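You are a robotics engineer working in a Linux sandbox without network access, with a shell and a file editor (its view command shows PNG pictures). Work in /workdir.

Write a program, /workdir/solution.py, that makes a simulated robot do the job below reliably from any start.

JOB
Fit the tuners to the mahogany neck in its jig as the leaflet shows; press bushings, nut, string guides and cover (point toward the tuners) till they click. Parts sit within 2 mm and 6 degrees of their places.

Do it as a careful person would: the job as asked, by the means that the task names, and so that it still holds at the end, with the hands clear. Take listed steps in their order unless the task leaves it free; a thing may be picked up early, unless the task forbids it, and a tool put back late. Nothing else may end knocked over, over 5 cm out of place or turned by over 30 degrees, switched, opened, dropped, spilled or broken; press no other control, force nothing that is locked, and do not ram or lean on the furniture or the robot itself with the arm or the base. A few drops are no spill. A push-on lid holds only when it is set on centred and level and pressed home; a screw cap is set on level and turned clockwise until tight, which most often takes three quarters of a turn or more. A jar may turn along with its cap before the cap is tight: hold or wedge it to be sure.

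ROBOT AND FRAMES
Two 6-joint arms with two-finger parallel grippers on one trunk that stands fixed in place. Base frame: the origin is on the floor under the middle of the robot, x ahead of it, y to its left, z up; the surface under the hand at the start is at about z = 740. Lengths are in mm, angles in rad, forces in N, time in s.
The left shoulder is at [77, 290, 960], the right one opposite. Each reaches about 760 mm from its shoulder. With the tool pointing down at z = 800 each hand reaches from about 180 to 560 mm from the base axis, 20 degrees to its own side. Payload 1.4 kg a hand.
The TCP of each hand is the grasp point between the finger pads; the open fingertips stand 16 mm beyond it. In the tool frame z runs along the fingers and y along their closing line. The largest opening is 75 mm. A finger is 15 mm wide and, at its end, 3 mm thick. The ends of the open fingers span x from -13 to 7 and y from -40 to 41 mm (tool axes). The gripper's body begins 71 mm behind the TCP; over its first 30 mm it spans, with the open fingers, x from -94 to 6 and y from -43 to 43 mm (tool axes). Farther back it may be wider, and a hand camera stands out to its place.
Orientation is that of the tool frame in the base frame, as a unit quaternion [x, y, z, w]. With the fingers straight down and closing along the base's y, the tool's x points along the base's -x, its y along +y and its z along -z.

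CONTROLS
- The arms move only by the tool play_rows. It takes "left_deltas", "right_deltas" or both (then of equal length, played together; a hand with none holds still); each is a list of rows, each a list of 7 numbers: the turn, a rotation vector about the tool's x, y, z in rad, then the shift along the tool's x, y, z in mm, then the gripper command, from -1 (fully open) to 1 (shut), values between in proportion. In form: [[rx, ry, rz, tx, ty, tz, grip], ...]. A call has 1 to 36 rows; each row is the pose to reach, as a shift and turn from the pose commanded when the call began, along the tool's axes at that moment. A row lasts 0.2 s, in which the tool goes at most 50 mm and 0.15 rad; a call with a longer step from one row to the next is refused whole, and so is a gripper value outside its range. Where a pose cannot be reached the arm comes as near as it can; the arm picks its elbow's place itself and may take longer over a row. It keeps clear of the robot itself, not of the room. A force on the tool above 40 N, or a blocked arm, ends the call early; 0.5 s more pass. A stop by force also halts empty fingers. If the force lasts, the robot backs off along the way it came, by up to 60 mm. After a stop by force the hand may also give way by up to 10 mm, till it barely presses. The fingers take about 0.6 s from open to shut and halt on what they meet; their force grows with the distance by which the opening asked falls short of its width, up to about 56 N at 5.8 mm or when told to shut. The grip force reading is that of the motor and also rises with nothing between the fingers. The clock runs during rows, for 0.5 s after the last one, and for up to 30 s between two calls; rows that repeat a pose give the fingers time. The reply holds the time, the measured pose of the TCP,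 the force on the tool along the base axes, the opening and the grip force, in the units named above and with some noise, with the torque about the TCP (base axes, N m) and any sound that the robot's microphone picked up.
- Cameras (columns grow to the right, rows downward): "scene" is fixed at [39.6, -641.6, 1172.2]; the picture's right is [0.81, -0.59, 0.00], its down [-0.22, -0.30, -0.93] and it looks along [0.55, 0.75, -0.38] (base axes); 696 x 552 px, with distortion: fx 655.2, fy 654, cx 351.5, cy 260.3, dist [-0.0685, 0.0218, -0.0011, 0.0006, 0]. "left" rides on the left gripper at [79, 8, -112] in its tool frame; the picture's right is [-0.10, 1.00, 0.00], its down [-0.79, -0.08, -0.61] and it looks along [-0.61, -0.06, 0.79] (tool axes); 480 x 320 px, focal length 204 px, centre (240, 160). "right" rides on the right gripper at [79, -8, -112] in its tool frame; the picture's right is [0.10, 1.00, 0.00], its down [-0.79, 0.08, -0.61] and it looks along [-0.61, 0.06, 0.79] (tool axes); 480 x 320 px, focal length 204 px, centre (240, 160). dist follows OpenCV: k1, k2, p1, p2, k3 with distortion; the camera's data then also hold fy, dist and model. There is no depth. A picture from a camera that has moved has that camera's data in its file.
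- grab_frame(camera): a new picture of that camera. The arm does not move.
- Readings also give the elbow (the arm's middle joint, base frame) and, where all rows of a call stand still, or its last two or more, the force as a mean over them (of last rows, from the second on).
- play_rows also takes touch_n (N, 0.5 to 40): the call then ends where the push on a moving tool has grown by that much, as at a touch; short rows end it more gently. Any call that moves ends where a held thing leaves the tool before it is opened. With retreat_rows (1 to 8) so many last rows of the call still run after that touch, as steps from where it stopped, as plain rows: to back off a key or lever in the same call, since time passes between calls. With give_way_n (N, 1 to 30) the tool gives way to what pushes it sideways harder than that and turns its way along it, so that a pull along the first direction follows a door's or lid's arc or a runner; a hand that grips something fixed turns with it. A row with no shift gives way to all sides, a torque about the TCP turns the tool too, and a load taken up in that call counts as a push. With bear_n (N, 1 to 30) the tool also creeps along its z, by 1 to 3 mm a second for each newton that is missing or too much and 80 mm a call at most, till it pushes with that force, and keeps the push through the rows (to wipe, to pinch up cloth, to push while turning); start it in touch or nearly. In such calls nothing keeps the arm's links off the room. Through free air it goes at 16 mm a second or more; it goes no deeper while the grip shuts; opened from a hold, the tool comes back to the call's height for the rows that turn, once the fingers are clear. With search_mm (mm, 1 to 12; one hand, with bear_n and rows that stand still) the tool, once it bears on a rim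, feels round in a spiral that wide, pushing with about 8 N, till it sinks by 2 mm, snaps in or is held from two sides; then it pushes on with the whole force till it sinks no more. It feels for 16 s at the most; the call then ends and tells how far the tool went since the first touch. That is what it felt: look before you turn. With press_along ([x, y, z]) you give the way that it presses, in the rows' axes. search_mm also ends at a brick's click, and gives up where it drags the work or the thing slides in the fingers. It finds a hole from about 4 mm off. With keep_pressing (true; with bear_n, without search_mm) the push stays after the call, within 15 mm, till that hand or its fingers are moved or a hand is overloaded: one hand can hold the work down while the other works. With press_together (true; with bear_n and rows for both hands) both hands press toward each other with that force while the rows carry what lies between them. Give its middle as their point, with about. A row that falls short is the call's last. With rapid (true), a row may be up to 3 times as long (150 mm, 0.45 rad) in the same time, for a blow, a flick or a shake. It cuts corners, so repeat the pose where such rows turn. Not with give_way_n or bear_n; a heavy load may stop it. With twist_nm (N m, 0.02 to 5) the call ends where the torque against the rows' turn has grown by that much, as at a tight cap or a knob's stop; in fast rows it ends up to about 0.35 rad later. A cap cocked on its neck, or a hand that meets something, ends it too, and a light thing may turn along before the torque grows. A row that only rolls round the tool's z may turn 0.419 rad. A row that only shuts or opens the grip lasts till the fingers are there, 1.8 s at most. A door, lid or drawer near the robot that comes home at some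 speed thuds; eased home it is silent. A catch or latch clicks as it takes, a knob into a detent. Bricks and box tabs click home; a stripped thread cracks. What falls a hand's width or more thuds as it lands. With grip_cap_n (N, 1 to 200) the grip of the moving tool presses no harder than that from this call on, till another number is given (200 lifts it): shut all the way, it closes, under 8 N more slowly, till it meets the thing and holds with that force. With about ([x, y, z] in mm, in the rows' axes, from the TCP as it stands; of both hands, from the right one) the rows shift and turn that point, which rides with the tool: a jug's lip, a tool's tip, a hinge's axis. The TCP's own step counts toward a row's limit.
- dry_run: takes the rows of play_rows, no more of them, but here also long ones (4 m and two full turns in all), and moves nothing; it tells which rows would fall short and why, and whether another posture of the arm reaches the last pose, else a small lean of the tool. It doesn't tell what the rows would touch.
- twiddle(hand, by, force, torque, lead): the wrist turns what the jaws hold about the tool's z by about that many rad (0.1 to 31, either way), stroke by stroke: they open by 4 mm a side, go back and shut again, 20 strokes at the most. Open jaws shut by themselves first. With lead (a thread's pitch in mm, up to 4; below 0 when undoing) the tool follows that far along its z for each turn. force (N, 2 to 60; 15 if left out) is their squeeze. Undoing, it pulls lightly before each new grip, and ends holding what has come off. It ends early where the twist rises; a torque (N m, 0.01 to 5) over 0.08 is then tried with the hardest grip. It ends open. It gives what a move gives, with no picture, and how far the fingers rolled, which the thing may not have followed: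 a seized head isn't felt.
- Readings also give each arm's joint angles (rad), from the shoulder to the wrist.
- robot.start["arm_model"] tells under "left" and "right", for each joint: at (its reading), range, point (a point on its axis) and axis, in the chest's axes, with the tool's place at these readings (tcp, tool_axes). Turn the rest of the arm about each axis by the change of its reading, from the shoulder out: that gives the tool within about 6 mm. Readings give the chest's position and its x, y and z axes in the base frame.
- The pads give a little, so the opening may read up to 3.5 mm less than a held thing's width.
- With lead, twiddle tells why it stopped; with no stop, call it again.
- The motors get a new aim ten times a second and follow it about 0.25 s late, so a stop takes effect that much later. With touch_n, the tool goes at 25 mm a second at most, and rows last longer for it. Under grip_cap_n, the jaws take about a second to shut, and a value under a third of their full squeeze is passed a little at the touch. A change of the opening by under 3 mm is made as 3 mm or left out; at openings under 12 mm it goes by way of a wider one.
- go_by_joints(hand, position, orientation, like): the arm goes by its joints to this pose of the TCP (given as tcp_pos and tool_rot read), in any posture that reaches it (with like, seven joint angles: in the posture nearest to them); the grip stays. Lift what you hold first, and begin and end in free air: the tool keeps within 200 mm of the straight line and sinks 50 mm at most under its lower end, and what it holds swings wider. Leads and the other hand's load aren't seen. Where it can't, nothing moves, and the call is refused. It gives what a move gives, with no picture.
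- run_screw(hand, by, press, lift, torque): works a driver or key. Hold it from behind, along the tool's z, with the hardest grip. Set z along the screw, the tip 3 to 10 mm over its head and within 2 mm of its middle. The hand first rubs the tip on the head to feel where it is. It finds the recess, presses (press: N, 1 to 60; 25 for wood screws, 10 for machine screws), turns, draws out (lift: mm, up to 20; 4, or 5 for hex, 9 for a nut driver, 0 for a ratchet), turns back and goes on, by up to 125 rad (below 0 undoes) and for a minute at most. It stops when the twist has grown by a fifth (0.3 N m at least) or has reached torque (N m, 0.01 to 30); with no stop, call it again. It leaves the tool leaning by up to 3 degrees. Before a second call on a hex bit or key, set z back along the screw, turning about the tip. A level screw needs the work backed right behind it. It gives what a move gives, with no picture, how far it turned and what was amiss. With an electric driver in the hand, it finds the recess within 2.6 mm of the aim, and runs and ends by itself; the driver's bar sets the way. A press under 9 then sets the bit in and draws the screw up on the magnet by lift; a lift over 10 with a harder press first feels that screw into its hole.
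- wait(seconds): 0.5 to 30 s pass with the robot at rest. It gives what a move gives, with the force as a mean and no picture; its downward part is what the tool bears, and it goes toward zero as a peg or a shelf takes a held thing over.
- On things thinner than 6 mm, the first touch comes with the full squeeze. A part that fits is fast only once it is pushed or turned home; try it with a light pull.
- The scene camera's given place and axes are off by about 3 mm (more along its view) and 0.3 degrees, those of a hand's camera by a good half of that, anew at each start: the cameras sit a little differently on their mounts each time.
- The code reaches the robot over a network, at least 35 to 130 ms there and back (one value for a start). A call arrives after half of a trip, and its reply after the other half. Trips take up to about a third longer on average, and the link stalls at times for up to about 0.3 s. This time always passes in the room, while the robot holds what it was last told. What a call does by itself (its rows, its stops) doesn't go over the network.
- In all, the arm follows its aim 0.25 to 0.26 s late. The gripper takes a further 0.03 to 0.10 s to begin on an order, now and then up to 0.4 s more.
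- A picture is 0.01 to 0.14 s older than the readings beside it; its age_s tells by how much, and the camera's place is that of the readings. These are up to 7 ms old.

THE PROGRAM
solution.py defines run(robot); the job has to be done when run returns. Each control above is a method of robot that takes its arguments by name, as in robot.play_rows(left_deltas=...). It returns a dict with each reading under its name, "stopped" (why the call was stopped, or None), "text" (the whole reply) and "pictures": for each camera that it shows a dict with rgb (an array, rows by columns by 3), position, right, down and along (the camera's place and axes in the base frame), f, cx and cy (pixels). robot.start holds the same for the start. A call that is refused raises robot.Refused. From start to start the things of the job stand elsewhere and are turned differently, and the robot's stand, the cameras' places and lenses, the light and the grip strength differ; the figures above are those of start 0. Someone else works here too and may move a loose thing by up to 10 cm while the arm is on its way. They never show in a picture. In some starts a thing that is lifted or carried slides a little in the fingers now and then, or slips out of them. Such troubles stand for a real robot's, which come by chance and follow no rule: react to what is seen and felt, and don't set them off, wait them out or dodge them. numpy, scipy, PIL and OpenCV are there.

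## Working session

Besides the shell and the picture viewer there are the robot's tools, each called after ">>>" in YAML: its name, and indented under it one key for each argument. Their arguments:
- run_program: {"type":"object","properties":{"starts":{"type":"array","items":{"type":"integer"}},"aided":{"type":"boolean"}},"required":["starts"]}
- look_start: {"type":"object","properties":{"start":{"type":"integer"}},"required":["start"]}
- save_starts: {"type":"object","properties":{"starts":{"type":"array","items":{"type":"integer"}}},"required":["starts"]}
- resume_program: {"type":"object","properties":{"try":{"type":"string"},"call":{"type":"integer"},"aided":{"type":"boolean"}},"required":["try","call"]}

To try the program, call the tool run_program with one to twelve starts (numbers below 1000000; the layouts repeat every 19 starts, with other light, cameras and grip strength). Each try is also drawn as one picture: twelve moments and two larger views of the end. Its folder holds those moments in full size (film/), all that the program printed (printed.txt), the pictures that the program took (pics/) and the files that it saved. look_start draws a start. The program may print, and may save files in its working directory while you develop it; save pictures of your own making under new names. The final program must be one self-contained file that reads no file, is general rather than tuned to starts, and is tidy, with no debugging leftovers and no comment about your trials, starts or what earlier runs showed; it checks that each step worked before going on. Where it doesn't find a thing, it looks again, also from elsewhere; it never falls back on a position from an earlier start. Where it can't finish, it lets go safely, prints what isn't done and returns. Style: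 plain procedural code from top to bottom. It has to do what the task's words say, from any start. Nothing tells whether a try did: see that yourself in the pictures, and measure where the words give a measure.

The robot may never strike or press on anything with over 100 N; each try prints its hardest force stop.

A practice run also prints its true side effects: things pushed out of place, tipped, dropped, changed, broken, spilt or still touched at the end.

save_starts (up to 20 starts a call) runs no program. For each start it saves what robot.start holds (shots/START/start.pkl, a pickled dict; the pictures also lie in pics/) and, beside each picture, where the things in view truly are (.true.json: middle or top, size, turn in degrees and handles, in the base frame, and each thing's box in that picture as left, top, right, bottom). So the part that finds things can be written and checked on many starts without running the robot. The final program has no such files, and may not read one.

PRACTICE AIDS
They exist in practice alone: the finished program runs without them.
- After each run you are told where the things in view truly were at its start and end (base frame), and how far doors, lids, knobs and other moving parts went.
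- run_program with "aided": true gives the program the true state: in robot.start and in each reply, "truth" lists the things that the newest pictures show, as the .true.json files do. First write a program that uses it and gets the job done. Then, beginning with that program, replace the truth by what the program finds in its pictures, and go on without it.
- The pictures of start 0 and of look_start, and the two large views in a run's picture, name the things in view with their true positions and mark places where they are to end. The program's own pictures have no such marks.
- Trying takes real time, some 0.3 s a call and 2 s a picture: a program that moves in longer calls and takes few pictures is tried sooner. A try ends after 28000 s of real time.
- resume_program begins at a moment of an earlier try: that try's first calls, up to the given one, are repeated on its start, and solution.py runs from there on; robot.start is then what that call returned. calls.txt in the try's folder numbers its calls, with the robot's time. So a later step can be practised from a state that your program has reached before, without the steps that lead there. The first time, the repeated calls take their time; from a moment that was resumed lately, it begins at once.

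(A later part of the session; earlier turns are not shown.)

>>> run_program:
  starts: [0,9,2,3]
  aided: true

```text
start 0: the program ran to its end; ended at 6054 s after 4887 calls; force stops 0; side effects: none; picture: runs/045_start0/film.png
truly, at the start (base frame, mm): mahogany neck middle [605.0, 210.0, 777.0], turned -89.0 degrees; bass side tuner middle [390.0, -178.0, 767.0], turned -9.0 degrees; bass side tuner middle [501.0, -172.0, 767.0], turned 24.0 degrees; bass side tuner middle [565.0, -140.0, 767.0], turned -104.0 degrees; treble side tuner middle [362.0, -264.0, 767.0], turned -27.0 degrees; treble side tuner middle [474.0, -252.0, 767.0], turned -153.0 degrees; treble side tuner middle [578.0, -270.0, 767.0], turned 39.0 degrees; tuner bushing middle [352.0, 190.0, 753.0], turned 86.0 degrees; tuner bushing middle [398.0, 351.0, 744.0], turned 168.0 degrees; tuner bushing middle [396.0, -75.0, 744.0], turned -90.0 degrees; tuner bushing middle [382.0, 43.0, 753.0], turned 158.0 degrees; tuner bushing middle [392.0, 246.0, 746.0], turned 94.0 degrees; tuner bushing middle [375.0, -12.0, 753.0], turned -56.0 degrees; bone nut middle [395.0, 410.0, 742.0], turned 178.0 degrees; truss rod cover middle [332.0, 259.0, 751.0], turned 0.0 degrees; string guide middle [317.0, 328.0, 744.0], turned 25.0 degrees
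truly, at the end (base frame, mm): mahogany neck middle [493.0, 221.0, 783.0], turned -90.0 degrees; bass side tuner middle [529.0, 21.0, 777.0], turned -90.0 degrees; bass side tuner middle [529.0, -19.0, 777.0], turned -90.0 degrees; bass side tuner middle [529.0, -59.0, 777.0], turned -90.0 degrees; treble side tuner middle [457.0, -19.0, 777.0], turned 90.0 degrees; treble side tuner middle [457.0, -59.0, 777.0], turned 90.0 degrees; treble side tuner middle [457.0, 21.0, 777.0], turned 90.0 degrees; tuner bushing middle [352.0, 190.0, 753.0], turned 86.0 degrees; tuner bushing middle [398.0, 351.0, 744.0], turned 168.0 degrees; tuner bushing middle [514.0, -56.0, 783.0], turned 62.0 degrees; tuner bushing middle [514.0, -16.0, 784.0], turned 104.0 degrees; tuner bushing middle [392.0, 246.0, 746.0], turned 94.0 degrees; tuner bushing middle [472.0, -56.0, 783.0], turned 76.0 degrees; bone nut middle [395.0, 410.0, 742.0], turned 178.0 degrees; truss rod cover middle [332.0, 259.0, 751.0], turned 0.0 degrees; string guide middle [317.0, 328.0, 744.0], turned 25.0 degrees
a tuner: the near tuner isn't where it was
the neck: no camera gets near
the neck: the neck doesn't lie true
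the neck: the neck doesn't lie true
the neck: the neck doesn't lie true
the neck: the neck doesn't lie true
the neck: the neck doesn't lie true
the neck: the neck doesn't lie true
the neck: the neck doesn't lie true
a bushing: the bushing doesn't click
a bushing: the bushing doesn't click
a bushing: the bushing doesn't click
a bushing: the bushing doesn't click
a bushing: the bushing doesn't click
a bushing: the bushing doesn't click
a bushing: the bushing doesn't click
a bushing: the bushing doesn't click
a bushing: the bushing doesn't click
a bushing: the bushing doesn't click
a bushing: the bushing doesn't click
a bushing: the bushing doesn't click
a bushing: the bushing doesn't click
a bushing: the bushing doesn't click
a bushing: the bushing isn't where it was
Not done: a bushing didn't work out
4887 3545s

start 9: the program ran to its end; ended at 1277 s after 1234 calls; force stops 0; side effects: none; picture: runs/045_start9/film.png
truly, at the start (base frame, mm): mahogany neck middle [661.0, 160.0, 777.0], turned -90.0 degrees; bass side tuner middle [462.0, -184.0, 767.0], turned 70.0 degrees; bass side tuner middle [542.0, -220.0, 767.0], turned -95.0 degrees; bass side tuner middle [638.0, -207.0, 767.0], turned -46.0 degrees; treble side tuner middle [459.0, -293.0, 767.0], turned -35.0 degrees; treble side tuner middle [555.0, -276.0, 767.0], turned -175.0 degrees; treble side tuner middle [626.0, -357.0, 762.0], turned -155.0 degrees; tuner bushing middle [418.0, 195.0, 753.0], turned 150.0 degrees; tuner bushing middle [406.0, 226.0, 754.0], turned 86.0 degrees; tuner bushing middle [409.0, 115.0, 753.0], turned 93.0 degrees; tuner bushing middle [435.0, -25.0, 753.0], turned 5.0 degrees; tuner bushing middle [394.0, -24.0, 753.0], turned -77.0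 degrees; tuner bushing middle [398.0, -80.0, 753.0], turned 77.0 degrees; bone nut middle [387.0, 370.0, 751.0], turned -179.0 degrees; truss rod cover middle [441.0, 280.0, 751.0], turned 140.0 degrees; string guide middle [449.0, 164.0, 748.0], turned 16.0 degrees
truly, at the end (base frame, mm): mahogany neck middle [661.0, 160.0, 777.0], turned -90.0 degrees; bass side tuner middle [539.0, 60.0, 772.0], turned 0.0 degrees; bass side tuner middle [578.0, -109.0, 777.0], turned -90.0 degrees; bass side tuner middle [578.0, -69.0, 777.0], turned -88.0 degrees; treble side tuner middle [459.0, -293.0, 767.0], turned -35.0 degrees; treble side tuner middle [555.0, -276.0, 767.0], turned -175.0 degrees; treble side tuner middle [626.0, -357.0, 762.0], turned -154.0 degrees; tuner bushing middle [418.0, 195.0, 753.0], turned 150.0 degrees; tuner bushing middle [406.0, 226.0, 754.0], turned 86.0 degrees; tuner bushing middle [409.0, 115.0, 753.0], turned 93.0 degrees; tuner bushing middle [435.0, -25.0, 753.0], turned 5.0 degrees; tuner bushing middle [394.0, -24.0, 753.0], turned -77.0 degrees; tuner bushing middle [398.0, -80.0, 753.0], turned 77.0 degrees; bone nut middle [387.0, 370.0, 751.0], turned -179.0 degrees; truss rod cover middle [441.0, 280.0, 751.0], turned 140.0 degrees; string guide middle [449.0, 164.0, 748.0], turned 16.0 degrees
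a tuner: the far tuner isn't in the fingers as it should be
a tuner: the far tuner isn't where it was
a tuner: no loose far tuner is in sight
a tuner: no loose far tuner is in sight
a tuner: no loose far tuner is in sight
a tuner: no loose far tuner is in sight
a tuner: no loose far tuner is in sight
a tuner: no loose far tuner is in sight
a tuner: no loose far tuner is in sight
a tuner: no loose far tuner is in sight
a tuner: no loose far tuner is in sight
a tuner: no loose far tuner is in sight
Not done: a tuner didn't work out
1234 588s

start 2: the program ran to its end; ended at 384 s after 421 calls; force stops 0; side effects: none; picture: runs/045_start2/film.png
truly, at the start (base frame, mm): mahogany neck middle [483.0, 54.0, 777.0], turned -89.0 degrees; bass side tuner middle [189.0, -406.0, 761.0], turned 96.0 degrees; bass side tuner middle [268.0, -287.0, 767.0], turned -23.0 degrees; bass side tuner middle [509.0, -311.0, 758.0], turned -26.0 degrees; treble side tuner middle [252.0, -386.0, 767.0], turned -178.0 degrees; treble side tuner middle [345.0, -394.0, 767.0], turned 90.0 degrees; treble side tuner middle [463.0, -431.0, 767.0], turned -159.0 degrees; tuner bushing middle [246.0, 16.0, 744.0], turned -74.0 degrees; tuner bushing middle [247.0, -118.0, 744.0], turned 151.0 degrees; tuner bushing middle [229.0, 106.0, 753.0], turned 141.0 degrees; tuner bushing middle [182.0, -117.0, 746.0], turned 107.0 degrees; tuner bushing middle [212.0, -167.0, 753.0], turned -90.0 degrees; tuner bushing middle [179.0, -181.0, 744.0], turned -90.0 degrees; bone nut middle [214.0, 244.0, 751.0], turned 86.0 degrees; truss rod cover middle [176.0, 192.0, 746.0], turned -119.0 degrees; string guide middle [243.0, 180.0, 744.0], turned 127.0 degrees
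truly, at the end (base frame, mm): mahogany neck middle [483.0, 54.0, 777.0], turned -89.0 degrees; bass side tuner middle [189.0, -406.0, 761.0], turned 96.0 degrees; bass side tuner middle [509.0, -311.0, 758.0], turned -26.0 degrees; treble side tuner middle [252.0, -386.0, 767.0], turned -178.0 degrees; treble side tuner middle [345.0, -394.0, 767.0], turned 90.0 degrees; treble side tuner middle [463.0, -431.0, 767.0], turned -159.0 degrees; tuner bushing middle [247.0, -118.0, 744.0], turned 151.0 degrees; tuner bushing middle [182.0, -117.0, 746.0], turned 107.0 degrees; tuner bushing middle [212.0, -167.0, 753.0], turned -90.0 degrees; tuner board middle [345.0, -355.0, 744.0], turned -90.0 degrees
a tuner: the far tuner isn't where it was
a tuner: the far tuner isn't where it was
a tuner: the far tuner isn't where it was
a tuner: the far tuner isn't where it was
a tuner: the far tuner isn't where it was
a tuner: the far tuner isn't where it was
a tuner: the far tuner isn't where it was
a tuner: the far tuner isn't where it was
a tuner: the far tuner isn't where it was
a tuner: the far tuner isn't where it was
Not done: a tuner didn't work out
421 219s

start 3: the program ran to its end; ended at 1116 s after 1164 calls; force stops 0; side effects: none; picture: runs/045_start3/film.png
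truly, at the start (base frame, mm): mahogany neck middle [564.0, 230.0, 777.0], turned -92.0 degrees; bass side tuner middle [321.0, -118.0, 761.0], turned 115.0 degrees; bass side tuner middle [505.0, -292.0, 767.0], turned -173.0 degrees; bass side tuner middle [578.0, -176.0, 768.0], turned 123.0 degrees; treble side tuner middle [386.0, -302.0, 762.0], turned -169.0 degrees; treble side tuner middle [445.0, -244.0, 767.0], turned 90.0 degrees; treble side tuner middle [580.0, -239.0, 767.0], turned 118.0 degrees; tuner bushing middle [328.0, -53.0, 753.0], turned -88.0 degrees; tuner bushing middle [264.0, 269.0, 744.0], turned 118.0 degrees; tuner bushing middle [332.0, 79.0, 753.0], turned -94.0 degrees; tuner bushing middle [279.0, 186.0, 744.0], turned -88.0 degrees; tuner bushing middle [342.0, -13.0, 746.0], turned 180.0 degrees; tuner bushing middle [278.0, 77.0, 744.0], turned -38.0 degrees; bone nut middle [305.0, 326.0, 751.0], turned -147.0 degrees; truss rod cover middle [305.0, 366.0, 754.0], turned -85.0 degrees; string guide middle [320.0, 409.0, 753.0], turned -165.0 degrees
truly, at the end (base frame, mm): mahogany neck middle [564.0, 230.0, 777.0], turned -92.0 degrees; bass side tuner middle [578.0, -176.0, 768.0], turned 123.0 degrees; treble side tuner middle [386.0, -302.0, 762.0], turned -169.0 degrees; treble side tuner middle [445.0, -244.0, 767.0], turned 90.0 degrees; treble side tuner middle [580.0, -239.0, 767.0], turned 118.0 degrees; tuner bushing middle [264.0, 269.0, 744.0], turned 118.0 degrees; tuner bushing middle [279.0, 186.0, 744.0], turned -88.0 degrees; tuner bushing middle [278.0, 77.0, 744.0], turned -38.0 degrees; bone nut middle [305.0, 326.0, 751.0], turned -147.0 degrees; truss rod cover middle [305.0, 366.0, 754.0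], turned -85.0 degrees; string guide middle [320.0, 409.0, 753.0], turned -165.0 degrees; fittings board middle [312.0, 170.0, 748.0], turned -90.0 degrees; neck jig middle [442.0, 222.0, 755.0], turned -90.0 degrees; tuner board middle [445.0, -205.0, 744.0], turned -90.0 degrees
a tuner: the far tuner won't go into its place
a tuner: the far tuner isn't where it was
a tuner: no loose far tuner is in sight
a tuner: no loose far tuner is in sight
a tuner: no loose far tuner is in sight
a tuner: no loose far tuner is in sight
a tuner: no loose far tuner is in sight
a tuner: no loose far tuner is in sight
a tuner: no loose far tuner is in sight
a tuner: no loose far tuner is in sight
a tuner: no loose far tuner is in sight
Not done: a tuner didn't work out
1164 519s
```

```bash
cd /workdir && ls runs/045_start0/*.pkl | tr '\n' ' '; grep -n 'checkpoint\|setback' runs/045_start0/log.txt | cut -c1-110 | head -50; echo; awk '$1>=400 && $1<=640' runs/045_start0/log.txt | grep -v 'nudge\|settle' | cut -c1-260 | head -70
```

```text
runs/045_start0/ck_1069.pkl runs/045_start0/ck_130.pkl runs/045_start0/ck_187.pkl runs/045_start0/ck_2039.pkl runs/045_start0/ck_235.pkl runs/045_start0/ck_2604.pkl runs/045_start0/ck_312.pkl runs/045_start0/ck_374.pkl runs/045_start0/ck_418.pkl runs/045_start0/ck_83.pkl runs/045_start0/notes.pkl 2:83 checkpoint name=the survey
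39:130 checkpoint name=a tuner
99:187 checkpoint name=a tuner
141:235 checkpoint name=a tuner
143:246 setback trouble=the near tuner isn't where it was
179:312 checkpoint name=a tuner
254:374 checkpoint name=a tuner
287:418 checkpoint name=a tuner
296:438 setback trouble=no camera gets near
403:624 setback trouble=the neck doesn't lie true
439:700 setback trouble=the neck doesn't lie true
469:768 setback trouble=the neck doesn't lie true
493:827 setback trouble=the neck doesn't lie true
531:905 setback trouble=the neck doesn't lie true
565:978 setback trouble=the neck doesn't lie true
607:1059 setback trouble=the neck doesn't lie true
609:1069 checkpoint name=the neck
610:1069 checkpoint name=mounted
1091:1341 setback trouble=the bushing doesn't click
1612:1595 setback trouble=the bushing doesn't click
2156:1852 setback trouble=the bushing doesn't click
2528:2039 checkpoint name=a bushing
2934:2266 setback trouble=the bushing doesn't click
3428:2512 setback trouble=the bushing doesn't click
3579:2604 checkpoint name=a bushing
4056:2849 setback trouble=the bushing doesn't click
4610:3112 setback trouble=the bushing doesn't click
5108:3358 setback trouble=the bushing doesn't click
5680:3629 setback trouble=the bushing doesn't click
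6185:3875 setback trouble=the bushing doesn't click
6650:4109 setback trouble=the bushing doesn't click
7153:4353 setback trouble=the bushing doesn't click
7697:4613 setback trouble=the bushing doesn't click
8258:4878 setback trouble=the bushing doesn't click
8268:4885 setback trouble=the bushing isn't where it was

402 held view=m355/74 part=<near tuner [-22.5  40.9 770.6] t0 c0.00 e0.00>
405 tap aim=[0. 0. 0.] before=[-0.3  0.6  0.1] off=[-2.3  0.6  4.5]
406 sink z=1.58
418 measure views=m463/132,m316/98 part=<near tuner [-20.9  40.3 759.8] t1 c0.81 e0.48> off=[ 1.5  0.2 -1.4 -0.1  0.4  0.5]
418 checkpoint name=a tuner
428 seated part=<far tuner [ 21.6 -40.  759.9] t3 c0.69 e0.39> off=[-2.6 -0.3 -0.3  0.4  0.1  0.6]
428 seated part=<near tuner [-20.9 -40.7 759.8] t2 c0.84 e0.40> off=[-1.9 -0.2  0.1 -0.1 -0.6  0.5]
428 seated part=<far tuner [ 21.5  -0.5 759.9] t1 c0.70 e0.40> off=[-0.8 -0.7 -0.6  0.3 -0.4  0.6]
428 seated part=<near tuner [-20.8  -0.  759.8] t1 c0.87 e0.42> off=[ 1.   0.3 -2.  -0.   0.   0.5]
428 seated part=<far tuner [ 22.   40.1 759.5] t2 c0.61 e0.40> off=[ 0.9 -1.3 -1.   0.9  0.1  0.2]
428 seated part=<near tuner [-20.8  40.2 759.8] t0 c0.82 e0.42> off=[ 0.2  0.2 -1.7 -0.   0.3  0.5]
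437   >> dry_run left hand would fall short: row 5 (row 5: the arm can't take that pose from this posture; short by 18.0 mm and 0.035 rad; no clear posture reaches the last pose from here; it does with the tool turned by [0.105, -0.227, 0.07] rad about the bas
438   >> dry_run left hand would fall short: row 5 (row 5: joint 4 at its end (1 is at the shoulder); short by 15.0 mm and 0.105 rad; no clear posture reaches the last pose from here; it does with the tool turned by [0.227, -0.122, 0.0] rad about the base axes
438 setback trouble=no camera gets near
450 neck views=m208/130,m219/124,m5/5 off=[116.2  -9.5  -6.3],[112.7  -9.5  -6.5],[108.6  -9.6  -6.6] neck=[ -0.   -0.3   0.8 116.1  -9.5 764. ] jig=[ 0.   0.  -0.  -0.1  0.  -0. ] truth_=[([605.0, 210.0, 777.0], 0, [764.0, 791.0])]
450 neckgrip choice=[90.  0. 15.] cost=1.02
458 shut miss=[ 0.5 -0.  -0.1  1.5 -0.8  0. ] width=46.60
459 carried views=m110/53 change=[ 0.2  0.2  0.1  0.8 -0.2  0.1] off=[117.   -9.7  -6.1],[113.2  -9.7  -5.3],[109.   -9.7  -4.4] roll=-0.00
461 carried views=m104/48 change=[ 0.   0.  -0.  -0.1  0.9 -0.1] off=[117.3  -9.7  -4.8],[113.6  -9.7  -4.4],[109.4  -9.8  -3.9] roll=-0.03
463 carried views=m117/49 change=[ 0.   0.1  0.   0.1  0.9 -0.2] off=[111.5  -9.4  14.1],[106.8  -9.4  14.6],[101.5  -9.5  15.2] roll=1.67
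465 carried views=m142/53 change=[ 0.1  0.2  0.  -0.4  0.9 -1.2] off=[94.1 -7.1 46. ],[95.8 -7.1 47.3],[97.8 -7.1 48.8] roll=-0.47
467 carried views=m142/53 change=[ 0.2 -0.3  0.  -0.1  1.  -0.8] off=[-2.4  1.  42.3],[-1.9  1.  43.3],[-1.4  1.  44.4] roll=0.11
470 carried views=m138/51,m283/162 change=[-0.1  0.3 -0.1 -0.2  0.7  0.5] off=[-3.6  1.  42.8],[-2.5  1.  43.2],[-1.3  1.  43.6] roll=0.45
473 carried views=m126/42,m314/163 change=[-0.   0.2 -0.  -0.1  0.3  0.4] off=[ 1.3 -0.3 38.3],[ 1.  -0.3 37.4],[ 0.8 -0.3 36.3] roll=-0.19
476 carried views=m126/45,m303/156 change=[-0.   0.4 -0.  -0.   0.5  0.4] off=[-0.  -0.4 33.2],[-0.4 -0.4 32.1],[-0.9 -0.4 30.9] roll=0.10
479 carried views=m116/41,m316/172 change=[-0.   0.1  0.   0.3  0.6  0.4] off=[-1.6 -0.6 28.8],[-1.8 -0.6 27.2],[-2.  -0.6 25.4] roll=0.71
482 carried views=m123/46,m318/172 change=[ 0.1  0.  -0.1 -0.2  0.5 -0.2] off=[-1.3 -0.7 28.1],[ 0.1 -0.7 27. ],[ 1.8 -0.7 25.8] roll=0.35
485 carried views=m118/42,m329/183 change=[-0.   0.1  0.   0.4  0.5  0.2] off=[-1.9 -0.2 27.1],[-0.5 -0.2 25.9],[ 1.2 -0.2 24.5] roll=0.52
488 carried views=m125/49,m308/162 change=[ 0.1  0.4 -0.1 -0.   0.6 -0.6] off=[ 0.6  0.5 27.1],[ 0.1  0.5 26.3],[-0.4  0.5 25.5] roll=0.75
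491 carried views=m112/41,m276/125 change=[-0.2  0.4  0.1  0.6  0.6  1.2] off=[ 1.  -0.9 29.8],[ 0.9 -0.9 27.9],[ 0.7 -0.9 25.8] roll=0.73
494 carried views=m120/48,m281/132 change=[-0.   0.2 -0.  -0.   0.5  0.1] off=[-0.6  0.3 30.2],[-1.1  0.3 29.5],[-1.6  0.3 28.8] roll=0.55
497 carried views=m123/47,m307/166 change=[ 0.  -0.1 -0.1 -0.4  0.4 -0.1] off=[ 0.2 -0.5 26.4],[ 0.4 -0.5 24.9],[ 0.7 -0.5 23.2] roll=-0.24
500 carried views=m122/46,m281/147 change=[ 0.2  0.1 -0.1 -0.4  0.5 -0.9] off=[-2.5  0.2 30.3],[-2.2  0.2 29.3],[-2.   0.2 28.1] roll=-0.26
503 carried views=m122/46,m290/158 change=[-0.  -0.1 -0.   0.1  0.6  0.3] off=[-4.4  0.8 28.8],[-4.5  0.8 28.9],[-4.6  0.8 29.1] roll=0.15
506 carried views=m129/48,m281/138 change=[ 0.   0.2 -0.1 -0.1  0.3  0.1] off=[ 0.9  0.3 33.7],[ 1.1  0.3 33.7],[ 1.3  0.3 33.7] roll=-0.30
509 carried views=m127/47,m295/155 change=[ 0.2  0.  -0.1  0.   0.2 -0.6] off=[ 1.   1.6 32.4],[ 0.8  1.6 33.4],[ 0.7  1.6 34.6] roll=-0.17
512 carried views=m127/49,m290/148 change=[ 0.1 -0.1  0.   0.3  0.4 -0.3] off=[ 1.1  0.1 28.8],[-0.1  0.1 30.5],[-1.5  0.1 32.3] roll=-0.61
515 carried views=m118/42,m295/163 change=[-0.  -0.1  0.   0.2  0.5  0.1] off=[-0.6 -1.  27. ],[-1.9 -1.  28.3],[-3.4 -1.1 29.8] roll=-0.75
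518 carried views=m124/48,m301/165 change=[ 0.1 -0.4 -0.1 -0.3  0.5 -0.7] off=[-2.7 -1.1 26.9],[-2.  -1.1 28.2],[-1.3 -1.1 29.6] roll=-1.06
521 carried views=m128/49,m292/156 change=[ 0.   0.2  0.   0.3  0.5 -0.1] off=[-2.  -1.8 29.2],[-1.3 -1.8 28.9],[-0.6 -1.8 28.6] roll=-1.05
524 carried views=m121/45,m282/144 change=[ 0.   0.2 -0.   0.1  0.5 -0.2] off=[-1.2  0.4 29.6],[-1.1  0.3 28.8],[-1.   0.3 27.8] roll=-0.98
527 carried views=m128/51,m294/154 change=[0.  0.1 0.  0.4 0.5 0.1] off=[ 1.5  0.8 29.9],[ 1.6  0.8 29.6],[ 1.6  0.8 29.2] roll=-1.52
530 carried views=m118/44,m303/168 change=[-0.  -0.   0.   0.4  0.4  0. ] off=[-0.4 -0.2 24.4],[-0.1 -0.2 23.1],[ 0.3 -0.2 21.7] roll=-1.01
533 carried views=m120/42,m284/145 change=[ 0.   0.3  0.   0.   0.5 -0.4] off=[-1.7 -0.6 29.9],[-1.3 -0.6 28.9],[-0.8 -0.6 27.9] roll=-0.84
536 carried views=m128/50,m276/136 change=[ 0.   0.1  0.1  0.4  0.6 -0.2] off=[-0.6 -0.4 31.1],[-1.5 -0.4 30.5],[-2.5 -0.4 29.8] roll=-0.77
539 carried views=m126/48,m291/148 change=[-0.   0.2  0.1  0.8  0.5  0. ] off=[-0.4 -0.1 33.1],[-1.4 -0.1 32.6],[-2.5 -0.1 32.1] roll=-0.80
542 carried views=m125/46,m288/139 change=[-0.   0.2  0.1  0.5  0.5 -0. ] off=[ 2.6  0.2 32.7],[ 1.4  0.2 33.3],[-0.   0.1 34. ] roll=-1.53
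545 carried views=m122/44,m281/145 change=[ 0.   0.1  0.1  0.6  0.4 -0.2] off=[-1.6 -0.5 28.4],[-2.5 -0.5 28.9],[-3.4 -0.5 29.4] roll=-1.35
548 carried views=m123/47,m280/142 change=[-0.   0.1  0.1  0.8  0.3  0.2] off=[-1.  -0.2 27.6],[-1.9 -0.2 28.7],[-2.9 -0.2 30. ] roll=-1.55
551 carried views=m120/44,m272/137 change=[ 0.   0.1  0.   0.   0.5 -0.3] off=[-1.3 -0.7 27.4],[-1.7 -0.7 29.1],[-2.3 -0.7 31.1] roll=-1.67
554 carried views=m121/43,m270/130 change=[-0.1  0.1  0.   0.4  0.4  0.4] off=[-0.8 -1.2 27.8],[-1.3 -1.2 29.2],[-1.8 -1.2 30.9] roll=-1.64
557 carried views=m124/46,m272/128 change=[ 0.1  0.1  0.   0.4  0.3 -0.2] off=[-1.2 -1.5 29.3],[-1.3 -1.5 29.4],[-1.4 -1.5 29.5] roll=-1.57
560 carried views=m118/43,m301/157 change=[ 0.  -0.2  0.   0.3  0.2 -0.3] off=[-0.  -1.3 24. ],[ 0.3 -1.3 22.7],[ 0.7 -1.3 21.3] roll=-1.22
563 carried views=m121/44,m277/139 change=[ 0.1  0.2  0.   0.3  0.4 -0.3] off=[-0.7 -0.7 29.4],[ 0.2 -0.7 28.5],[ 1.3 -0.7 27.4] roll=-0.55
566 carried views=m122/43,m275/132 change=[ 0.   0.   0.   0.4  0.5 -0.1] off=[-0.7  0.  34.2],[ 0.1  0.  33.5],[ 1.   0.  32.7] roll=-0.62
569 carried views=m117/37,m276/137 change=[ 0.   0.  -0.   0.1  0.5 -0.1] off=[ 1.2  0.1 35.1],[ 0.5  0.1 34.8],[-0.3  0.  34.5] roll=-0.45
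572 carried views=m119/39,m276/133 change=[-0.   0.1 -0.   0.1  0.4  0.1] off=[ 1.3 -0.2 35.2],[ 0.6 -0.2 34.8],[-0.3 -0.2 34.3] roll=-0.38
575 carried views=m119/39,m276/128 change=[-0.   0.1 -0.   0.1  0.5  0. ] off=[ 3.   0.3 31.6],[ 1.5  0.3 31.7],[-0.2  0.3 31.7] roll=-1.21
578 carried views=m126/45,m282/136 change=[-0.   0.2  0.1  0.6  0.5  0.3] off=[ 2.8  0.2 31.7],[ 1.5  0.2 30.7],[-0.   0.1 29.6] roll=-1.37
581 carried views=m126/48,m288/145 change=[ 0.1 -0.1  0.   0.3  0.3 -0.2] off=[ 3.1  0.6 31.1],[ 1.5  0.6 30. ],[-0.4  0.6 28.9] roll=-1.62
584 carried views=m123/44,m281/134 change=[ 0.  -0.1  0.   0.5  0.3  0.1] off=[ 2.6  0.4 31.1],[ 1.1  0.3 29.9],[-0.7  0.3 28.6] roll=-1.63
587 carried views=m120/43,m273/137 change=[ 0.  -0.1  0.1  0.5  0.3 -0. ] off=[-3.3  1.  25.5],[-2.6  1.  28.1],[-1.9  0.9 31.1] roll=-0.91
590 carried views=m120/43,m278/143 change=[ 0.1 -0.1 -0.1 -0.3  0.3 -0.6] off=[-3.1 -0.  24.8],[-2.5 -0.  27.9],[-1.9 -0.  31.4] roll=-1.09
593 carried views=m115/41,m272/140 change=[ 0.1 -0.1 -0.   0.1  0.  -0.6] off=[-2.6 -0.3 18.4],[-2.4 -0.3 20.6],[-2.1 -0.3 23.1] roll=-0.90
596 carried views=m115/43,m274/144 change=[-0.  -0.2  0.   0.2  0.3  0.3] off=[ 0.4 -1.3  9.9],[ 0.6 -1.3  8.9],[ 0.8 -1.3  7.7] roll=-1.25
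599 carried views=m116/45,m263/133 change=[-0.1 -0.1  0.1  0.9  0.2  0.5] off=[-0.  -1.1  9. ],[ 0.2 -1.1  7.9],[ 0.3 -1.1  6.8] roll=-1.35
602 carried views=m119/45,m247/122 change=[ 0.   0.   0.1  0.2  0.1 -0.2] off=[-1.1 -0.2  3.9],[-1.2 -0.2  2.1],[-1.4 -0.2  0. ] roll=-0.30
605 carried views=m116/45,m263/133 change=[-0.  -0.   0.   0.2  0.3  0.2] off=[-0.4 -0.2  3.4],[ 0.  -0.2  2.5],[ 0.5 -0.2  1.5] roll=-0.22
608 carried views=m115/43,m262/134 change=[ 0.1 -0.1 -0.  -0.2  0.3 -0.2] off=[-0.1  0.   3. ],[0.4 0.  2. ],[1.  0.  0.8] roll=-0.16
624 neck views=m263/120,m140/83,m267/218 off=[0.5 1.6 0.6],[1.  1.6 0.6],[1.6 1.6 0.6] neck=[  0.    0.1  -0.1   0.8   1.  770.9] jig=[ 0.  -0.   0.   0.3 -0.6 -0. ] truth_=[([494.0, 221.0, 783.0], 0, [770.0, 797.0])]
```

```bash
cd /workdir && awk '$1>=620 && $1<=1345' runs/045_start0/log.txt | grep -v 'nudge\|settle\|carried\|neckgrip\|shut\|press ' | cut -c1-235 | head -60; awk '$1>=1100 && $1<=1190' runs/045_start0/log.txt | grep 'press ' | head -24
```

```text
624 neck views=m263/120,m140/83,m267/218 off=[0.5 1.6 0.6],[1.  1.6 0.6],[1.6 1.6 0.6] neck=[  0.    0.1  -0.1   0.8   1.  770.9] jig=[ 0.  -0.   0.   0.3 -0.6 -0. ] truth_=[([494.0, 221.0, 783.0], 0, [770.0, 797.0])]
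624 setback trouble=the neck doesn't lie true
635 neck views=m107/52,m154/119,m252/205 off=[1.  1.9 0. ],[1.2 1.9 0.4],[1.4 1.9 0.8] neck=[  0.1  -0.2  -0.    1.2   1.4 770.3] jig=[ 0.  -0.   0.   0.2 -0.5 -0. ] truth_=[([494.0, 221.0, 783.0], 0, [770.0, 797.0])]
700 neck views=m273/131,m135/85,m251/199 off=[0.5 1.9 0.8],[0.8 1.9 0.9],[1.1 1.9 0.9] neck=[  0.    0.2  -0.    0.9   1.3 771.1] jig=[ 0.  -0.   0.   0.4 -0.6 -0. ] truth_=[([493.0, 221.0, 783.0], 0, [770.0, 797.0])]
700 setback trouble=the neck doesn't lie true
711 neck views=m103/49,m160/124,m248/204 off=[1.  1.8 0.1],[0.9 1.8 0.5],[0.7 1.8 0.9] neck=[  0.1  -0.2   0.1   1.4   1.4 770.4] jig=[ 0.  -0.   0.   0.4 -0.4 -0. ] truth_=[([493.0, 221.0, 783.0], 0, [770.0, 797.0])]
768 neck views=m269/125,m286/90,m254/207 off=[0.5 1.4 0.3],[0.9 1.4 0.7],[1.4 1.4 1.2] neck=[  0.1   0.3  -0.    0.9   0.6 770.6] jig=[ 0.  -0.   0.1  0.4 -0.7 -0. ] truth_=[([493.0, 221.0, 783.0], 0, [770.0, 797.0])]
768 setback trouble=the neck doesn't lie true
778 neck views=m115/57,m158/122,m252/203 off=[ 0.5  1.2 -0.1],[1.  1.2 0.6],[1.6 1.2 1.4] neck=[  0.2  -0.2  -0.1   0.8   0.6 770.2] jig=[ 0.  -0.   0.   0.3 -0.6 -0. ] truth_=[([493.0, 221.0, 783.0], 0, [770.0, 797.0])]
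827 neck views=m262/121,m141/87,m266/117 off=[-0.5  2.   1. ],[0.5 2.  1.1],[1.6 1.9 1.2] neck=[  0.    0.3  -0.2  -0.2   1.2 771.3] jig=[ 0.  -0.   0.   0.3 -0.8 -0. ] truth_=[([493.0, 221.0, 783.0], 0, [770.0, 797.0])]
827 setback trouble=the neck doesn't lie true
837 neck views=m102/50,m140/113,m246/200 off=[-0.1  1.7 -0.2],[0.4 1.7 0.3],[1.  1.7 1. ] neck=[  0.1  -0.1  -0.1   0.2   1.  770.1] jig=[ 0.  -0.   0.   0.3 -0.8 -0. ] truth_=[([493.0, 221.0, 783.0], 0, [770.0, 797.0])]
905 neck views=m269/128,m145/91,m262/211 off=[-0.3  1.3  1. ],[-0.2  1.3  1.1],[-0.1  1.3  1.3] neck=[  0.    0.    0.1   0.2   0.5 771.3] jig=[ 0.  -0.   0.1  0.5 -0.8 -0. ] truth_=[([492.0, 220.0, 783.0], 0, [770.0, 797.0])]
905 setback trouble=the neck doesn't lie true
914 neck views=m110/51,m129/106,m258/211 off=[0.3 1.3 0.1],[-0.   1.3  0.9],[-0.4  1.3  1.7] neck=[  0.2  -0.2   0.1   0.9   0.6 770.4] jig=[ 0.  -0.   0.1  0.6 -0.6 -0. ] truth_=[([492.0, 220.0, 783.0], 0, [770.0, 797.0])]
978 neck views=m277/135,m280/84,m262/111 off=[0.  1.4 0.5],[0.2 1.4 0.6],[0.5 1.4 0.8] neck=[  0.    0.1   0.    0.3   0.3 770.8] jig=[ 0.  -0.   0.1  0.3 -1.  -0. ] truth_=[([492.0, 221.0, 783.0], 0, [770.0, 797.0])]
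978 setback trouble=the neck doesn't lie true
990 neck views=m107/49,m160/123,m254/205 off=[-0.1  1.8  0.2],[-0.1  1.8  0.7],[-0.1  1.8  1.3] neck=[  0.1  -0.2   0.    0.2   1.  770.5] jig=[ 0.  -0.   0.1  0.3 -0.8 -0. ] truth_=[([492.0, 221.0, 783.0], 0, [770.0, 797.0])]
1059 neck views=m272/129,m136/82,m259/208 off=[-0.3  1.6  0.7],[0.1 1.6 0.7],[0.5 1.6 0.8] neck=[  0.    0.2  -0.    0.    0.6 771. ] jig=[ 0.  -0.   0.   0.3 -1.  -0. ] truth_=[([493.0, 221.0, 783.0], 0, [770.0, 797.0])]
1059 setback trouble=the neck doesn't lie true
1069 neck views=m109/55,m158/123,m260/210 off=[ 0.1  1.1 -0. ],[0.3 1.1 0.6],[0.6 1.1 1.3] neck=[  0.1  -0.2  -0.1   0.2   0.2 770.3] jig=[ 0.  -0.   0.   0.1 -0.9 -0. ] truth_=[([493.0, 221.0, 783.0], 0, [770.0, 797.0])]
1069 checkpoint name=the neck
1069 checkpoint name=mounted
1079 inspect views=m93/21,m140/17 part=<bushing [-95.9 -56.3 740.2] t0 c0.78 e0.46> found=<bushing [-96.1 -57.7 740.4] t0 c0.72 e0.50>
1082 plan move=hand=right width=14.10 direct=True cost=1.63
1085 before view=m163/19 part=<bushing [-95.9 -57.5 740.4] t0 c0.74 e0.38> change=[-0.   0.1  0.   0.3  0.2  0. ]
1096 held view=m227/136 part=<bushing [ 22.7 -39.3 805.2] t0 c0.00 e0.00>
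1100 tap aim=[0. 0. 0.] before=[-0.3 -0.1 -0.1] off=[2.5 2.3 5.9]
1105 tap aim=[-0.  0.  0.] before=[ 0.5 -0.4  1.2] off=[3.7 1.7 6.1]
1110 tap aim=[ 0.  -0.5  0. ] before=[0.3 0.3 0.3] off=[ 1.1 -0.2  4.2]
1111 sink z=-3.33
1124 measure views=m158/62,m63/10 part=<bushing [ 20.7 -39.2 780.8] t4 c0.55 e0.35> off=[ 2.8  3.5 -0.9 -0.4  0.6  2.5]
1124 pressplan hand=right cost=5.56 yaw=290 pitch=10
1138 touch view=m112/9 part=<bushing [ 20.7 -39.2 780.8] t4 c0.00 e0.00> miss=[-0.5  0.1 -4.4]
1146   >> play_rows stops so far: 1 | stopped in row 1 (right hand): the arm was blocked (hand on something outside); the commanded pose is now the measured one
1147   >> play_rows stops so far: 1
1148   >> play_rows stops so far: 1
1148 pressplan hand=left cost=6.75 yaw=290 pitch=25
1149   >> play_rows stops so far: 1
1150   >> play_rows stops so far: 1
1151   >> play_rows stops so far: 1
1152   >> play_rows stops so far: 1
1153   >> play_rows stops so far: 1
1154   >> play_rows stops so far: 1
1155   >> play_rows stops so far: 1
1156   >> play_rows stops so far: 1
1158   >> play_rows stops so far: 1
1159   >> play_rows stops so far: 1
1160   >> play_rows stops so far: 1
1161   >> play_rows stops so far: 1
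1162   >> play_rows stops so far: 1
1163   >> play_rows stops so far: 1
1164   >> play_rows stops so far: 1
1165   >> play_rows stops so far: 1
1166   >> play_rows stops so far: 1
1167   >> play_rows stops so far: 1
1168   >> play_rows stops so far: 1
1169   >> play_rows stops so far: 1
1170   >> play_rows stops so far: 1
1171   >> play_rows stops so far: 1
1139 press force=5 read=[-3.1 -1.2  4.1] moved=[-0.   0.   0.1 -0.8  0.3 -4.6]
1140 press force=10 read=[ 2.1  0.9 10.8] moved=[-0.1  0.1  0.1 -0.8 -0.3 -5.8]
1141 press force=15 read=[ 0.6  0.2 13.5] moved=[-0.3  0.3  0.1 -1.3  0.1 -6.8]
1142 press force=20 read=[-2.4 -1.5 19.1] moved=[-0.3  0.5  0.2 -1.6  0.3 -8.2]
1143 press force=24 read=[-1.9 -0.8 21.4] moved=[-0.4  0.5  0.2 -1.8 -0.3 -8.8]
1144 press force=28 read=[-1.8 -1.8 26.3] moved=[ -0.5   0.9   0.2  -3.4  -0.7 -11. ]
1145 press force=31 read=[-0.9 -0.8 27.4] moved=[ -0.8   1.2   0.3  -4.3  -1.5 -15.1]
1146 press force=34 read=[4.6 1.1 4.6] moved=[-0.   0.3  0.1 -0.8  0.2 -4.3]
1174 press force=5 read=[ 1.9 -0.7  7. ] moved=[ 0.3 -0.2 -0.1  0.2  0.3 -1.6]
1175 press force=10 read=[-5.6  3.5  9.4] moved=[ 0.7 -0.  -0.   0.2  1.1 -3.6]
1176 press force=15 read=[-3.2  2.3 15. ] moved=[ 0.9 -0.  -0.1 -0.4  2.  -4.8]
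1177 press force=20 read=[ 0.1 -0.5 21.7] moved=[ 1.1  0.2 -0.2 -1.6  3.3 -7. ]
1178 press force=24 read=[ 0.3  0.4 23.9] moved=[ 1.7  0.4 -0.1 -3.1  4.8 -9. ]
1179 press force=28 read=[ 0.7 -0.5  5. ] moved=[ 0.9 -0.4  0.   0.9  0.4 -1.9]
```

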